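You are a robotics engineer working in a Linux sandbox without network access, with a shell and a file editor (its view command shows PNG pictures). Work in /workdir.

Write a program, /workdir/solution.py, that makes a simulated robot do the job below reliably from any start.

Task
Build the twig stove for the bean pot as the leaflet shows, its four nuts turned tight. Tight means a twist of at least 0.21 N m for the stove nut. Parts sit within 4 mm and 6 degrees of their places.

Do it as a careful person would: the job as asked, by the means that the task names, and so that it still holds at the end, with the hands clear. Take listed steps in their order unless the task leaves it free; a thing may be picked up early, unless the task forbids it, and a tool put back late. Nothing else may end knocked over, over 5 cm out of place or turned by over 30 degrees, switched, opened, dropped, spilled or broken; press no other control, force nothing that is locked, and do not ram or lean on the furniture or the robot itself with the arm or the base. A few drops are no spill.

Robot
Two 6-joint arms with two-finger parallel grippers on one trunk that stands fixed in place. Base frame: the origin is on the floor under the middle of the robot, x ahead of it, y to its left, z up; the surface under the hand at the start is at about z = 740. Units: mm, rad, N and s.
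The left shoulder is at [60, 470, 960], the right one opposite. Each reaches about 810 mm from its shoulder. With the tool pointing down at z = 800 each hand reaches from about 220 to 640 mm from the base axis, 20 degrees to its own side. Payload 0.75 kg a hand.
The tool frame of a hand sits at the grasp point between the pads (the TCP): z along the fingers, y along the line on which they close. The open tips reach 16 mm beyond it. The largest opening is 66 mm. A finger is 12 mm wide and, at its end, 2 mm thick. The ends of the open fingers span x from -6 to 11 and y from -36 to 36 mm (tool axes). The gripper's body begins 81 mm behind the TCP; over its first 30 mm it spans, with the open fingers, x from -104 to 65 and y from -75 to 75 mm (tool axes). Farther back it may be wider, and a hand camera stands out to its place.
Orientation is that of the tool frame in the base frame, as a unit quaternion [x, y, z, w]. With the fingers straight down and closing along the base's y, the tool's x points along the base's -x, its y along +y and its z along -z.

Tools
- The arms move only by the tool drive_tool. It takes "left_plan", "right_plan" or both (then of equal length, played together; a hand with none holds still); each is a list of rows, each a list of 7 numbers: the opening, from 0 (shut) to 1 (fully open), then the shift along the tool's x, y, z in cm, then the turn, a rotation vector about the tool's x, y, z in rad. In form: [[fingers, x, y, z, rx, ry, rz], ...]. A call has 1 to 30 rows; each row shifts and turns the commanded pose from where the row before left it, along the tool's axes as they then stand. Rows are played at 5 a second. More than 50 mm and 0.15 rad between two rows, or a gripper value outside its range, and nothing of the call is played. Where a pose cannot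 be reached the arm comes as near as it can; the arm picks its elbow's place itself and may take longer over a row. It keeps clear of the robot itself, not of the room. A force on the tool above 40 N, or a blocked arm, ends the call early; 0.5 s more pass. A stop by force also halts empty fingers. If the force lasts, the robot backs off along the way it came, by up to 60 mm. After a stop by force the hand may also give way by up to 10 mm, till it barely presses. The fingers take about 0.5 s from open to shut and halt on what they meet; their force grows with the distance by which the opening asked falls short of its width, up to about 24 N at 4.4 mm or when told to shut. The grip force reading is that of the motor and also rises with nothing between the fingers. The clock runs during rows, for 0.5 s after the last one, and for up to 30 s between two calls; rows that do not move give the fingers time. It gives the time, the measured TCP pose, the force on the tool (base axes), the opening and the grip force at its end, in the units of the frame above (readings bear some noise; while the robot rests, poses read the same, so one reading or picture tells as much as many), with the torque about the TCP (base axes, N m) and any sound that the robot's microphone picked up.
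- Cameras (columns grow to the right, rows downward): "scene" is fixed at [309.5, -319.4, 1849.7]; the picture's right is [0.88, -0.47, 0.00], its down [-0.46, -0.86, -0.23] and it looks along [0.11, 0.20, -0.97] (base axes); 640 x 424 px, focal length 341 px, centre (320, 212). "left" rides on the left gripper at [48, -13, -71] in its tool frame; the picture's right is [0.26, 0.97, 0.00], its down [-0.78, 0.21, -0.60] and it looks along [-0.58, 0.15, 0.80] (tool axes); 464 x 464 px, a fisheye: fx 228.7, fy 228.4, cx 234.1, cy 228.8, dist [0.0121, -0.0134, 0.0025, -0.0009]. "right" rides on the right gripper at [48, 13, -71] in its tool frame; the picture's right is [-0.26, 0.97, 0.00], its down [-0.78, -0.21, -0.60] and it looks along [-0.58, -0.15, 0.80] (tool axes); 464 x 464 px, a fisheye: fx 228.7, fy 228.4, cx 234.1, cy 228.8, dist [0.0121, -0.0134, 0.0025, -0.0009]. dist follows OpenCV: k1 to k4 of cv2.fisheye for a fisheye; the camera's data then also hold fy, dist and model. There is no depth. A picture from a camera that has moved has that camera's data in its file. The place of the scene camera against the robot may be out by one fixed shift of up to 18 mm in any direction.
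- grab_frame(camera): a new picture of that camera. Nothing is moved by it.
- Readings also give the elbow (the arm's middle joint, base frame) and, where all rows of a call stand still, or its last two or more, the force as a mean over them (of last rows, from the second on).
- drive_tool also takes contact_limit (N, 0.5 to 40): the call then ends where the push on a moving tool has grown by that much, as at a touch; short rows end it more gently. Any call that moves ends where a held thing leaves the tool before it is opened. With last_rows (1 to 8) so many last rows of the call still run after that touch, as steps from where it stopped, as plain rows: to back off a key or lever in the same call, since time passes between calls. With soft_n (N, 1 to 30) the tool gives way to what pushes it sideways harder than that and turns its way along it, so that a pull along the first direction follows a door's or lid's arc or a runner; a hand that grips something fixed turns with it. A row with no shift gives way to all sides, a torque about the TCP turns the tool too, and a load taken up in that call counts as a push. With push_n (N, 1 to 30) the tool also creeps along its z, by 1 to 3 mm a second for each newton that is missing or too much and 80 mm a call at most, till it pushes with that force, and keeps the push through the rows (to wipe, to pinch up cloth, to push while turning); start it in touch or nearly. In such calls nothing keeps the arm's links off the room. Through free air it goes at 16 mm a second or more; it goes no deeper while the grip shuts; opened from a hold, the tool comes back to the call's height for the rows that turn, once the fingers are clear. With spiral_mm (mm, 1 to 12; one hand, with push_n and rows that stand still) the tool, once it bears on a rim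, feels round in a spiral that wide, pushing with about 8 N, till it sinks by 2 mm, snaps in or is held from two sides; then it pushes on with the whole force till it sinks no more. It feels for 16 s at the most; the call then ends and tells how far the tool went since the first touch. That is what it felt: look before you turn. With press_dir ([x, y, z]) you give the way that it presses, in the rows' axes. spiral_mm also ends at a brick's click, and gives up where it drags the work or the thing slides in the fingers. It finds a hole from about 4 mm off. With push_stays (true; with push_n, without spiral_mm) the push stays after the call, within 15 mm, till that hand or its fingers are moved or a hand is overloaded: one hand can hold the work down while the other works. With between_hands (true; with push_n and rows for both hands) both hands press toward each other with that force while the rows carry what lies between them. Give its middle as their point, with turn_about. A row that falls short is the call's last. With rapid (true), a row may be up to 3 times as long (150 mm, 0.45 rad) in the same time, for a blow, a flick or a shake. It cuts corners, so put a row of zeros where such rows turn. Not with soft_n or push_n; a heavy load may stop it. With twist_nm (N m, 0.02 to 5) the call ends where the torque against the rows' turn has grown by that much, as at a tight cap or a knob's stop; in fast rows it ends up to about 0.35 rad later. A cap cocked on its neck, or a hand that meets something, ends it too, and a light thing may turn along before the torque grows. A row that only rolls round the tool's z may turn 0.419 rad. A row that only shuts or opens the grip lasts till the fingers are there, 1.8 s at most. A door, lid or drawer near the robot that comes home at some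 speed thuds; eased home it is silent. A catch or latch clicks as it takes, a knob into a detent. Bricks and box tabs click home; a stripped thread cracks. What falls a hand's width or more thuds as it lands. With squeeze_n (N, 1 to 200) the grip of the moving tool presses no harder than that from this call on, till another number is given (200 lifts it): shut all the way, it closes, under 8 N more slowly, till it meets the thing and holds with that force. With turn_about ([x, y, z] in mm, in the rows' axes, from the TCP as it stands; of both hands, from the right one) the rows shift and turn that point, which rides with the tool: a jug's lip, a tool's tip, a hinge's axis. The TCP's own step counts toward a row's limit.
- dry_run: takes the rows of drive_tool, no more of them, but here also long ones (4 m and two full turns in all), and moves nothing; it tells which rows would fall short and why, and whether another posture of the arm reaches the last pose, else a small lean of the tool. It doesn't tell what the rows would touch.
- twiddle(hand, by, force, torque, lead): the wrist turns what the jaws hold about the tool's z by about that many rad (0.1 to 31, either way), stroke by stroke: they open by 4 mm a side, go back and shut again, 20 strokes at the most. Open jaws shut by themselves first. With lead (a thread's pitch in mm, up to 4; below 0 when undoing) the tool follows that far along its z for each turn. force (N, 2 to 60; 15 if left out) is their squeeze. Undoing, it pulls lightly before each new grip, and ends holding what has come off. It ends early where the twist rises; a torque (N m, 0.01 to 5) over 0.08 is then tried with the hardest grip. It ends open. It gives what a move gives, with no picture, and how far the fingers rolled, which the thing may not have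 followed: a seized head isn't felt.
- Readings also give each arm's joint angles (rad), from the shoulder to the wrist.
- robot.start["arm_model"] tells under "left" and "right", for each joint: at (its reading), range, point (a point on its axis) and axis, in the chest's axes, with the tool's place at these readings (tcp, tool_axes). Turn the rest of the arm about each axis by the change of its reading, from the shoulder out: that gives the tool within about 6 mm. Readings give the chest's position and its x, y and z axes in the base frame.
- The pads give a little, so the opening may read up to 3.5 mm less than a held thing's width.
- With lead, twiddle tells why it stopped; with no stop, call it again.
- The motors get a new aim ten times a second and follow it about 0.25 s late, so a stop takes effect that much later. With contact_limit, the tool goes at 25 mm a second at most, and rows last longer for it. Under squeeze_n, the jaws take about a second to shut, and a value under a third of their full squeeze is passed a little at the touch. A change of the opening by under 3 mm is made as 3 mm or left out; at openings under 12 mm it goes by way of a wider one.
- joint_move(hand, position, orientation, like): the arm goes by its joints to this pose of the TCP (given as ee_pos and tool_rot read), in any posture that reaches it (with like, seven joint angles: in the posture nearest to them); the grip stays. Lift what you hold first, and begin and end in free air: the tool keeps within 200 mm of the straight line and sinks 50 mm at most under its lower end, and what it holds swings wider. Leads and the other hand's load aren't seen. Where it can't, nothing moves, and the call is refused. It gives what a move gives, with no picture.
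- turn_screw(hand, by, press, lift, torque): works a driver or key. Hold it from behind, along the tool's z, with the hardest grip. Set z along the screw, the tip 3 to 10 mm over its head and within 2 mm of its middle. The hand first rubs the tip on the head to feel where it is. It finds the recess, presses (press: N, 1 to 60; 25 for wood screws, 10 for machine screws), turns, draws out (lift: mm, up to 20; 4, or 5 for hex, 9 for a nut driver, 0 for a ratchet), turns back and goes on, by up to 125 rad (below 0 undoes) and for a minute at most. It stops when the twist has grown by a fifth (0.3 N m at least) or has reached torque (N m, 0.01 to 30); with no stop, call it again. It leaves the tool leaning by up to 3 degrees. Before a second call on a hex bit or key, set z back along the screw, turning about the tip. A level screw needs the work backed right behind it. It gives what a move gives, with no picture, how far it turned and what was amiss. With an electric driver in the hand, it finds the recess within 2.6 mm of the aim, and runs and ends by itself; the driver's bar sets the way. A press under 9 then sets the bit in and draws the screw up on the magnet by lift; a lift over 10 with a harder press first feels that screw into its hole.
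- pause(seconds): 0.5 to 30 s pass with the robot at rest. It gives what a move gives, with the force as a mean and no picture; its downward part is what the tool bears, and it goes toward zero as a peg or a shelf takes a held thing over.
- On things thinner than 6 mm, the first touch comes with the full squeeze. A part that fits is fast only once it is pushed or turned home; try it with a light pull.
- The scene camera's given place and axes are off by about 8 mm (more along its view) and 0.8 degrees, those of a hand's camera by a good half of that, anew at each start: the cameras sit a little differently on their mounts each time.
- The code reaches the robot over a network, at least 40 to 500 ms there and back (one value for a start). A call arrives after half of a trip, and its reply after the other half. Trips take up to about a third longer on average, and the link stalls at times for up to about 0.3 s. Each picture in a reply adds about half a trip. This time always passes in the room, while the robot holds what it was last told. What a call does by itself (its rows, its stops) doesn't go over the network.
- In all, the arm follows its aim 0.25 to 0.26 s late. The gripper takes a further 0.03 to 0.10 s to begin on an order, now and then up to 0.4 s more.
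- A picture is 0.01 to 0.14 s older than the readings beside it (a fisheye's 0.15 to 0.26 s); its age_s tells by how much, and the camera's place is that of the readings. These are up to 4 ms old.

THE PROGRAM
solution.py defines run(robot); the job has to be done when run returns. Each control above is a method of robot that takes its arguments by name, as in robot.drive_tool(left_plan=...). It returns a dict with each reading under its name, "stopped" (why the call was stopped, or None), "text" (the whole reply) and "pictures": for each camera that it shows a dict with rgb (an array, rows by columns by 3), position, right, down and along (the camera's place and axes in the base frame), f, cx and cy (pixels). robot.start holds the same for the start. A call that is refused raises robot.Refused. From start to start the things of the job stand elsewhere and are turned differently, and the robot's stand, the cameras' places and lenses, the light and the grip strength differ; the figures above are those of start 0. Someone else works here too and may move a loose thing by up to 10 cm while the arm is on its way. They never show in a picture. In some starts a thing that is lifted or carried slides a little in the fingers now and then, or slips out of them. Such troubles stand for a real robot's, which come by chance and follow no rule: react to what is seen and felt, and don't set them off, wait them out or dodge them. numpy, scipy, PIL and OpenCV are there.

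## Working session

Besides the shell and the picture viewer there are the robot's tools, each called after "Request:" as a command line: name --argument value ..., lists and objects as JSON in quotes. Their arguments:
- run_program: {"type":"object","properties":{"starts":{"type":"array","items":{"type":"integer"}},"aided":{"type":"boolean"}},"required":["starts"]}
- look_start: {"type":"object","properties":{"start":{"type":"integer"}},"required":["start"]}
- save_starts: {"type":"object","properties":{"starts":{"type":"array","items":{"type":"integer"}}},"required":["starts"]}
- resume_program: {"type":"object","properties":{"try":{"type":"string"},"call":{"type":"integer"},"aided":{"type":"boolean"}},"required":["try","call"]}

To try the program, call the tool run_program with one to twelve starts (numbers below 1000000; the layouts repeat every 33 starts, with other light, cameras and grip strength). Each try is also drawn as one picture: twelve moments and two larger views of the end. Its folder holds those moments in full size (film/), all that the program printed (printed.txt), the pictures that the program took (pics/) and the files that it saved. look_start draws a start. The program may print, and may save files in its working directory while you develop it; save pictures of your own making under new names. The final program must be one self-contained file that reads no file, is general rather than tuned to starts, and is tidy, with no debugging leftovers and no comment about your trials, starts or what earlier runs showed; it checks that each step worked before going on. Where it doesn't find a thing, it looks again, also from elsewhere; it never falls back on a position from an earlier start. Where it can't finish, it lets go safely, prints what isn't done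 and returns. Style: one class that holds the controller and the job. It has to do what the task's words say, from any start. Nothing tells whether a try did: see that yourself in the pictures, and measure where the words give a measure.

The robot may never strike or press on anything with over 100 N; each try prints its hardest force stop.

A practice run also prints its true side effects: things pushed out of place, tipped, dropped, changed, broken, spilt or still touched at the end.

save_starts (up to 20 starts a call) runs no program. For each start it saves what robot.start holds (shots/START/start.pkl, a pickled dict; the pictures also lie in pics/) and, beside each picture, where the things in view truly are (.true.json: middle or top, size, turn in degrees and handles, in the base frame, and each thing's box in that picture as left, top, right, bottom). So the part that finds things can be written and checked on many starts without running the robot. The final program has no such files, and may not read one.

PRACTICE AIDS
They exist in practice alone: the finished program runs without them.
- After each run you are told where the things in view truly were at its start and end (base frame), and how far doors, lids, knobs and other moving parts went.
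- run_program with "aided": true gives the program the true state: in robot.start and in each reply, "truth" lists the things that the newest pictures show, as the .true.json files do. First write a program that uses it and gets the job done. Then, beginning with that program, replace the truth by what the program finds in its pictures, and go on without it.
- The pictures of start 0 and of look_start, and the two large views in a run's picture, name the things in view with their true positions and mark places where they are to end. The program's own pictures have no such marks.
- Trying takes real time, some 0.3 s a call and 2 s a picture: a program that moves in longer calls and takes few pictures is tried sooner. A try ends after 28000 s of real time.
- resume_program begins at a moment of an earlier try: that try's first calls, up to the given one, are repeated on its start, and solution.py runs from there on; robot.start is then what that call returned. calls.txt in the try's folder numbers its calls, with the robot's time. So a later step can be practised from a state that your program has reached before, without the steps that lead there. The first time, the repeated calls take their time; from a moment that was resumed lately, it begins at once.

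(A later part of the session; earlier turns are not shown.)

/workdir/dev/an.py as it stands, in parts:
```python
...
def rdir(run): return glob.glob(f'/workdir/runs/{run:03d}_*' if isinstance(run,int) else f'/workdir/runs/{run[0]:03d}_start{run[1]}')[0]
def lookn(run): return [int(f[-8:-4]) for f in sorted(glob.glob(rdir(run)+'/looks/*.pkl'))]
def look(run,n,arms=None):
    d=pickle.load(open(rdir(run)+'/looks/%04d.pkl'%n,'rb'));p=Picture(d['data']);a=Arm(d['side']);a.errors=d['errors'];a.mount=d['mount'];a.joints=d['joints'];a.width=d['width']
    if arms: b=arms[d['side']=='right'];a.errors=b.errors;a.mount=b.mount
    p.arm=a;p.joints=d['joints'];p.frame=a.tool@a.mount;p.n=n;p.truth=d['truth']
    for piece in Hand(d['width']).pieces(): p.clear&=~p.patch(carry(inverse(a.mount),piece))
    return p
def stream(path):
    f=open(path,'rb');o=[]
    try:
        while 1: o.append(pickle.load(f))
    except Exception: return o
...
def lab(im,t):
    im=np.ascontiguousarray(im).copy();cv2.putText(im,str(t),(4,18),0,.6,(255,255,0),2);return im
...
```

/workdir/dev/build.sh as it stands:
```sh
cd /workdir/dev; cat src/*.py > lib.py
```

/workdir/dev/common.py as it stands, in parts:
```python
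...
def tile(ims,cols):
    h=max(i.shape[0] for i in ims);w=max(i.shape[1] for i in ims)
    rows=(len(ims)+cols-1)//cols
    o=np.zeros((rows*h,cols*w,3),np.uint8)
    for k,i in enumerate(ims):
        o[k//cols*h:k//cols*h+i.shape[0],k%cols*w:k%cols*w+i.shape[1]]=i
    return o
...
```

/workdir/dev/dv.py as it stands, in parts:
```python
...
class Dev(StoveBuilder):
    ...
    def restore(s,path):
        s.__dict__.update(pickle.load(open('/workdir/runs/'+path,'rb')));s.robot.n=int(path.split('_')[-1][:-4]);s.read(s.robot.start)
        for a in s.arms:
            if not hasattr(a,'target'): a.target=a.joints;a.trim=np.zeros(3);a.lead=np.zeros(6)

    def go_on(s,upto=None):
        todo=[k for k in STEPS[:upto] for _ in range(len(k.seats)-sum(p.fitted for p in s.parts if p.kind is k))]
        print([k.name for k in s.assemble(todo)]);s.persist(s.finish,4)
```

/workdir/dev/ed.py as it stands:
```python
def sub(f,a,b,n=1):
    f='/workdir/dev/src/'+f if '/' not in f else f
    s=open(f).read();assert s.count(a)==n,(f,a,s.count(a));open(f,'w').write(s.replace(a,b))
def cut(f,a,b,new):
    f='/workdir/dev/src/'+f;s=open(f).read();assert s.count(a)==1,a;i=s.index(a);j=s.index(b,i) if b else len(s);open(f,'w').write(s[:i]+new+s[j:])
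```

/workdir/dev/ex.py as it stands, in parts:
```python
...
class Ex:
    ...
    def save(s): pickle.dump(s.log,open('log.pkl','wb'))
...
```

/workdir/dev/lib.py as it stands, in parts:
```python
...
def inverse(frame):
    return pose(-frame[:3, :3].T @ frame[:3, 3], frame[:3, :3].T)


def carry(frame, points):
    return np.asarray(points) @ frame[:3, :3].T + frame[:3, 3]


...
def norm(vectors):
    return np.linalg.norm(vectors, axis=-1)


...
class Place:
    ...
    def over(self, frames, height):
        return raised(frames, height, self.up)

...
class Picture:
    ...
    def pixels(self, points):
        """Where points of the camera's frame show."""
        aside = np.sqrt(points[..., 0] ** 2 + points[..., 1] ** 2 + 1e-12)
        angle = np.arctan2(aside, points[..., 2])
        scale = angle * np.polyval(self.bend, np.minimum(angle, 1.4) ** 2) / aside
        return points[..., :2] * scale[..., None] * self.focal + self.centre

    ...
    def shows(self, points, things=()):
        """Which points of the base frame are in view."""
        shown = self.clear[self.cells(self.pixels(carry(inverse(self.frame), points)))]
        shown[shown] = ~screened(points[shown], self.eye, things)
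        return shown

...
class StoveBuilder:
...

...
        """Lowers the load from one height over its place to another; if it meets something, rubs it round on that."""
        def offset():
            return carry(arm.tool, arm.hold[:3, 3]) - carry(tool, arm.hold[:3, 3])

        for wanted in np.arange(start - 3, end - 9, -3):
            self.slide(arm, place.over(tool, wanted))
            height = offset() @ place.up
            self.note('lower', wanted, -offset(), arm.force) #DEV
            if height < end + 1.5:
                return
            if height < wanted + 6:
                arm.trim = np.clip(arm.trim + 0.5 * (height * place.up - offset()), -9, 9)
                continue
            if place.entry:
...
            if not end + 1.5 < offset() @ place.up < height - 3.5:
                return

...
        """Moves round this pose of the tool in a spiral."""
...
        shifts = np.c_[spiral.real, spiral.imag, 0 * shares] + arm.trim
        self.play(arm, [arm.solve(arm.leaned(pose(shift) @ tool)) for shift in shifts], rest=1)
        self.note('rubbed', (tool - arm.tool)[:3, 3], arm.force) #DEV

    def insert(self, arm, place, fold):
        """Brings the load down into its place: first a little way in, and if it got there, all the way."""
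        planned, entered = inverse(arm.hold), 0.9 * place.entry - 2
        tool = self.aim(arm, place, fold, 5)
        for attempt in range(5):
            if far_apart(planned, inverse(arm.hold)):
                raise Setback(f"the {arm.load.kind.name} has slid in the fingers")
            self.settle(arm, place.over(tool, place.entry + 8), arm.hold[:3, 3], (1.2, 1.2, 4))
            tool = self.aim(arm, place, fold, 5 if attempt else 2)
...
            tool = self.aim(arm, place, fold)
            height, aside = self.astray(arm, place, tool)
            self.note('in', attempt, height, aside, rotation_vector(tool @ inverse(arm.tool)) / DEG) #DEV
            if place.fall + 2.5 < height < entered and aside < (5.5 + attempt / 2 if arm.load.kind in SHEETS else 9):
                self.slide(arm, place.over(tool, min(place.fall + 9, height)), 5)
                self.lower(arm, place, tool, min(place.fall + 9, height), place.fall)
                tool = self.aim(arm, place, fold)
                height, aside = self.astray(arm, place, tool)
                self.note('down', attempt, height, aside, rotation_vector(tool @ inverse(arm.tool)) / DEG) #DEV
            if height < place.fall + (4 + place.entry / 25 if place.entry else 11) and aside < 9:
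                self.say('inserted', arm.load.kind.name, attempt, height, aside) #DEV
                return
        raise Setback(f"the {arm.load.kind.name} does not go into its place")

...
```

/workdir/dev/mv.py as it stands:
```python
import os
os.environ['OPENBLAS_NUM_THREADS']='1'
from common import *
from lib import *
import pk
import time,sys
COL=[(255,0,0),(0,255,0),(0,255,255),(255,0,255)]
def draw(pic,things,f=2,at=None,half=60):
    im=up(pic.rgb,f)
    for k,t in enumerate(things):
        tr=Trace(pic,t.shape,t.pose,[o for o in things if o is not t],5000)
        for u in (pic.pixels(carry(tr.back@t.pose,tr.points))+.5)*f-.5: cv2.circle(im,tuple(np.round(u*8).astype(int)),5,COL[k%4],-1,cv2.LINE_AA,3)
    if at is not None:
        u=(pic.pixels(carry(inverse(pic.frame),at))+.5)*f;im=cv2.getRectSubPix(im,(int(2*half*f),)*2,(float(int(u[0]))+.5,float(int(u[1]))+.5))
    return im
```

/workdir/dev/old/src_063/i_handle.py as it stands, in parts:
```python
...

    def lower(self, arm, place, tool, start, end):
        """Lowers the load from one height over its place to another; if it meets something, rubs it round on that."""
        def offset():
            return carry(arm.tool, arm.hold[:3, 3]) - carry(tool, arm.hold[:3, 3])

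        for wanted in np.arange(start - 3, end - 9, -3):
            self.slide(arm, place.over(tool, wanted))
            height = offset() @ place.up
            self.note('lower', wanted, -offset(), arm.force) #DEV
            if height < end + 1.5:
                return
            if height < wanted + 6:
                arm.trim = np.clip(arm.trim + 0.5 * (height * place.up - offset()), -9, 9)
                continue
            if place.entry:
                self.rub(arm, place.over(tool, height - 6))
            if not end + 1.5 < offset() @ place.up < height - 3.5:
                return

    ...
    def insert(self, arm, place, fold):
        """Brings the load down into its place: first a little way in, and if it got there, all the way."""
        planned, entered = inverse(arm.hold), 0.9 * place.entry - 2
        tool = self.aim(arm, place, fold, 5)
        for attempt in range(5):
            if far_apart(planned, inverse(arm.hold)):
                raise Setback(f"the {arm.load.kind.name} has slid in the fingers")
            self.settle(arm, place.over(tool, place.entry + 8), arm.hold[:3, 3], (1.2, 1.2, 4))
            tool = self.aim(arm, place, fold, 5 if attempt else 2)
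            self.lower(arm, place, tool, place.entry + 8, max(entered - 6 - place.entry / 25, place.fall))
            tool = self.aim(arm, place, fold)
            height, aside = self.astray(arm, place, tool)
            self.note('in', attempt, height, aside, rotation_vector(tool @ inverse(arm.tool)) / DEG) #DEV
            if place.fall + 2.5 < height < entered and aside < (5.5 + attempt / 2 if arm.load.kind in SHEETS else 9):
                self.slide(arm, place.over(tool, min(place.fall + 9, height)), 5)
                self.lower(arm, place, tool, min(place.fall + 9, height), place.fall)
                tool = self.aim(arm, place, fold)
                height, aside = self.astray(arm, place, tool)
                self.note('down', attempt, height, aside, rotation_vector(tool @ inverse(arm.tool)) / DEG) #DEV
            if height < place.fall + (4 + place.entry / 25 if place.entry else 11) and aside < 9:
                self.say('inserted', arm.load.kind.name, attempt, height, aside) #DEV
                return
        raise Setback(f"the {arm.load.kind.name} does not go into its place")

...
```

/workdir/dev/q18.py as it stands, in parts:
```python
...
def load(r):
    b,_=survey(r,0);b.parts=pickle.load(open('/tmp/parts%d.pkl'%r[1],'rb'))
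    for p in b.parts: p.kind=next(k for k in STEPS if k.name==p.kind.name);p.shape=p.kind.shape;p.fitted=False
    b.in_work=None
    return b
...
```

```bash
cd /workdir/dev; cat > /tmp/e.py <<'E'
from ed import sub, cut
sub('i_handle.py','def lower(self, arm, place, tool, start, end):','def lower(self, arm, place, tool, start, end, radius=4):')
sub('i_handle.py','self.rub(arm, place.over(tool, height - 6))','self.rub(arm, place.over(tool, height - 6), radius)')
cut('i_handle.py','    def rub(self','        shifts = np.c_[spiral','''    def rub(self, arm, tool, radius):
        """Moves round this pose of the tool in a spiral."""
        shares = np.linspace(0, 1, round(3.5 * radius ** 1.5))
        spiral = np.interp(shares, (0, 0.75, 1), (1, radius, 0)) * np.exp(1.75j * np.pi * radius * shares)
''')
sub('i_handle.py','''            self.lower(arm, place, tool, place.entry + 8, max(entered - 6 - place.entry / 25, place.fall))
''','''            self.lower(arm, place, tool, place.entry + 8, max(entered - 6 - place.entry / 25, place.fall),
                       4 + min(attempt, 3) * arm.load.kind.small)
''')
E
python - < /tmp/e.py; sh build.sh; cat > res.sh <<'E'
#!/bin/sh
cat > /workdir/solution.py <<F
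import sys,time
sys.path.insert(0,'/workdir/dev')
from dv import *
import lib
lib.print=lambda *a:None
Dev.MOST=${3:-10}
def run(robot):
    b=Dev(robot)
    try:
        b.restore('$1');b.go_on(upto=$2)
    except SystemExit as x: print(x)
F
E
sh res.sh 063_start115/ck_479.pkl None
```

```text
(no output)
```

Request:
resume_program --try "063_start115" --call 479

```text
start 115: the program ran to its end; ended at 3049 s after 998 calls; force stops 0; side effects: none; picture: runs/064_start115/film.png
truly, at the start (base frame, mm): stove base middle [469.0, -58.0, 821.0], turned -90.0 degrees; ash pan middle [527.0, 107.0, 763.0], turned -90.0 degrees; fire grate middle [420.0, 121.0, 766.0], turned 85.0 degrees; fire brick middle [512.0, -188.0, 795.0], turned 0.0 degrees; fire brick middle [512.0, -236.0, 795.0], turned 0.0 degrees; fire brick middle [512.0, -284.0, 795.0], turned 0.0 degrees; stove wall middle [507.0, -451.0, 801.0], turned 0.0 degrees; stove wall middle [507.0, -411.0, 801.0], turned 0.0 degrees; stove wall middle [507.0, -371.0, 801.0], turned 0.0 degrees; stove front middle [507.0, -331.0, 801.0], turned 0.0 degrees; stove top middle [492.0, 270.0, 771.0], turned -90.0 degrees; pot rest middle [623.0, -234.0, 750.0], turned -95.0 degrees; pot rest middle [312.0, -289.0, 774.0], turned 121.0 degrees; pot rest middle [263.0, -431.0, 762.0], turned 156.0 degrees; pot rest middle [400.0, -229.0, 774.0], turned 134.0 degrees; twig bar middle [308.0, -450.0, 770.0], turned -62.0 degrees
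truly, at the end (base frame, mm): stove base middle [416.0, -52.0, 821.0], turned -88.0 degrees; ash pan middle [439.0, -52.0, 783.0], turned -88.0 degrees; fire grate middle [441.0, -52.0, 801.0], turned 92.0 degrees; fire brick middle [499.0, -48.0, 815.0], turned -88.0 degrees; fire brick middle [443.0, -110.0, 815.0], turned -178.0 degrees; stove wall middle [437.0, 25.0, 821.0], turned -178.0 degrees; stove wall middle [443.0, -125.0, 821.0], turned 2.0 degrees; stove front middle [364.0, -55.0, 821.0], turned -88.0 degrees; stove top middle [438.0, -52.0, 881.0], turned -87.0 degrees; pot rest middle [499.0, -49.0, 884.0], turned -158.0 degrees; pot rest middle [442.0, -113.0, 884.0], turned 104.0 degrees; pot rest middle [435.0, 9.0, 884.0], turned 53.0 degrees; pot rest middle [377.0, -55.0, 884.0], turned 12.0 degrees; twig bar middle [327.0, -56.0, 790.0], turned 92.0 degrees; stove nut middle [517.0, -123.0, 882.0], turned 157.0 degrees; stove nut middle [362.0, 21.0, 882.0], turned 125.0 degrees
[]
```

```bash
cd /workdir/dev; grep "SETBACK\|inserted\|\* move\|wrench\|seated" ../runs/064_start115/log.txt | cut -c1-150 | head -60; sh res.sh 063_start124/ck_946.pkl None
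```

```text
[479 810] * move stove nut 0.37 left 1 
[513 869] * inserted stove nut 1 9.31 2.18
[516 873] * seated stove nut 0.76 4.06 [ 1.6  2.3  6.   2.  -0.3  0.1]
[519 878] * seated stove nut 0.79 2.89 [ 1.   2.   5.6  0.6  1.3 -0.9]
[547 980] * wrench left 0.0 [0.36 0.29 0.19 0.13 0.03 0.31 0.51 0.43] 26.2 32.7
[548 982] SETBACK a pose was out of reach 
[568 1021] * seated stove nut 0.82 4.22 [ 1.2  2.1 -0.6  1.3  0.7 -0.5]
[580 1046] * wrench left 0.01 [0.39 0.33 0.26 0.13 0.03 0.12 0.43 0.52] 26.2 32.7
[581 1048] SETBACK a pose was out of reach 
[603 1092] * seated stove nut 0.8 4.09 [ 1.2  2.  -0.5  0.3  0.8 -0.9]
[614 1117] * wrench left 0.05 [ 0.39  0.29  0.25  0.16  0.   -0.06  0.29  0.45] 25.9 32.8
[615 1119] SETBACK a pose was out of reach 
[635 1160] * seated stove nut 0.8 4.77 [ 1.3  2.4 -0.7  1.6  0.  -0. ]
[645 1184] * wrench left 0.04 [ 0.49  0.35  0.27  0.18  0.09 -0.03  0.18  0.44] 25.9 32.7
[648 1188] * seated stove nut 0.76 4.08 [1.4 2.2 0.5 2.4 0.2 0. ]
[648 1188] * move stove nut 1.0 left 1 
[668 1223] * inserted stove nut 0 6.89 1.53
[671 1227] * seated stove nut 0.89 4.6 [ 1.   0.6  7.4 -1.5  3.8  0. ]
[675 1237] * seated stove nut 0.74 3.44 [ 2.4  0.9  6.   0.7 -2.3 -0.2]
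[736 1415] * wrench left 0.11 [0.04 0.13 0.29 0.3  0.42 0.23 0.14 0.08] 26.9 33.3
[739 1418] * seated stove nut 0.86 2.72 [ 1.9  0.7  0.6 -0.8 -1.8  0.1]
[739 1418] * move stove nut 1.43 left 1 
[745 1433] SETBACK the fingers did not get the stove nut 
[756 1450] * move stove nut 2.95 left 1 
[789 1513] * inserted stove nut 1 7.04 1.43
[792 1517] * seated stove nut 0.79 2.46 [ 1.9  0.4  5.8 -0.6 -1.8 -1.4]
[797 1531] * seated stove nut 0.69 1.17 [-0.1  1.3  5.1  1.4  1.3 -0. ]
[825 1633] * wrench right 0.07 [0.24 0.21 0.1  0.04 0.06 0.25 0.4  0.39] 26.6 33.2
[828 1636] * seated stove nut 0.77 2.81 [-0.2  1.7  0.9  1.9  2.6 -0.6]
[828 1636] * move stove nut 4.42 left 46 
[848 1672] * inserted stove nut 0 0.51 0.31
[851 1676] * move stove nut 0.73 right 1 
[877 1715] * inserted stove nut 0 8.59 0.89
[880 1719] * seated stove nut 0.87 7.18 [ 0.7 -1.1  7.3 -6.2  3.1 -0. ]
[884 1731] * seated stove nut 0.65 1.14 [ 0.9  0.5  5.6  0.9  0.9 -0.3]
[913 1836] * wrench right 0 [0.37 0.32 0.21 0.09 0.01 0.22 0.45 0.46] 26.2 32.3
[916 1839] * seated stove nut 0.81 1.41 [ 0.4  0.5  0.7  2.   0.9 -0. ]
[916 1839] * move pot rest 0.0 right 1 
[938 1878] * inserted pot rest 0 2.92 0.26
[941 1882] * seated pot rest 0.63 1.37 [-0.5 -1.   1.4 -0.5  1.1  0.2]
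[941 1882] * move pot rest 0.0 right 1 
[960 1910] * inserted pot rest 0 2.91 0.39
[963 1914] * seated pot rest 0.71 1.73 [-0.2 -0.9  1.7  0.1  0.6  0.1]
[963 1914] * move pot rest 0.23 right 1 
[993 1958] * inserted pot rest 0 0.19 1.03
[996 1962] * seated pot rest 0.83 0.67 [-0.6 -0.6  0.8 -0.3 -0.3 -0. ]
[1021 2016] * move pot rest 7.79 right 46 
[1025 2037] SETBACK the pot rest is not where it was 
[1064 2116] * move pot rest 8.21 right 46 
[1067 2131] SETBACK the pot rest is not where it was 
[1076 2144] * move pot rest 9.17 right 46 
[1079 2154] SETBACK the pot rest is not where it was 
[1258 2558] * move pot rest 8.94 right 46 
[1278 2603] * inserted pot rest 0 0.93 0.59
[1390 2864] SETBACK the pot rest did not stay where it was put 
[1420 2938] * move pot rest 4.02 left 1 
[1443 2984] * inserted pot rest 0 2.85 0.17
[1446 2988] * seated pot rest 0.97 0.39 [-0.1  0.2  0.9  0.  -0.3 -0. ]
[1446 2988] * move twig bar 0.65 right 1 
[1472 3036] * inserted twig bar 0 2.08 2.83
```

Request:
resume_program --try "063_start124" --call 946

```text
start 124: the program ran to its end; ended at 2091 s after 27 calls; force stops 1, the hardest at 41 N; side effects: none; picture: runs/065_start124/film.png
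truly, at the start (base frame, mm): stove base middle [458.0, -53.0, 821.0], turned -90.0 degrees; ash pan middle [545.0, 109.0, 763.0], turned 0.0 degrees; fire grate middle [390.0, 111.0, 766.0], turned -90.0 degrees; fire brick middle [502.0, -183.0, 795.0], turned 0.0 degrees; fire brick middle [502.0, -231.0, 795.0], turned 0.0 degrees; fire brick middle [503.0, -279.0, 795.0], turned 0.0 degrees; stove wall middle [499.0, -446.0, 801.0], turned 0.0 degrees; stove wall middle [498.0, -406.0, 801.0], turned 0.0 degrees; stove wall middle [498.0, -366.0, 801.0], turned 0.0 degrees; stove front middle [498.0, -326.0, 801.0], turned 0.0 degrees; stove top middle [479.0, 275.0, 771.0], turned -90.0 degrees; pot rest middle [408.0, -419.0, 774.0], turned -11.0 degrees; pot rest middle [254.0, -326.0, 762.0], turned -179.0 degrees; pot rest middle [313.0, -438.0, 774.0], turned 47.0 degrees; pot rest middle [402.0, -249.0, 762.0], turned 103.0 degrees; twig bar middle [296.0, -286.0, 770.0], turned 92.0 degrees
truly, at the end (base frame, mm): stove base middle [421.0, -45.0, 821.0], turned -89.0 degrees; ash pan middle [445.0, -46.0, 783.0], turned 1.0 degrees; fire grate middle [446.0, -46.0, 801.0], turned -89.0 degrees; fire brick middle [503.0, -43.0, 815.0], turned 92.0 degrees; fire brick middle [445.0, -104.0, 815.0], turned 1.0 degrees; stove wall middle [443.0, 30.0, 821.0], turned -179.0 degrees; stove wall middle [445.0, -119.0, 821.0], turned -179.0 degrees; stove wall middle [519.0, -43.0, 821.0], turned -89.0 degrees; stove front middle [369.0, -48.0, 821.0], turned -89.0 degrees; stove top middle [446.0, -46.0, 881.0], turned -89.0 degrees; pot rest middle [385.0, -48.0, 884.0], turned 7.0 degrees; pot rest middle [445.0, 15.0, 884.0], turned 38.0 degrees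; pot rest middle [507.0, -45.0, 884.0], turned 141.0 degrees; pot rest middle [447.0, -107.0, 884.0], turned -166.0 degrees; twig bar middle [331.0, -48.0, 790.0], turned -89.0 degrees; stove nut middle [518.0, 32.0, 882.0], turned 179.0 degrees
[]
```

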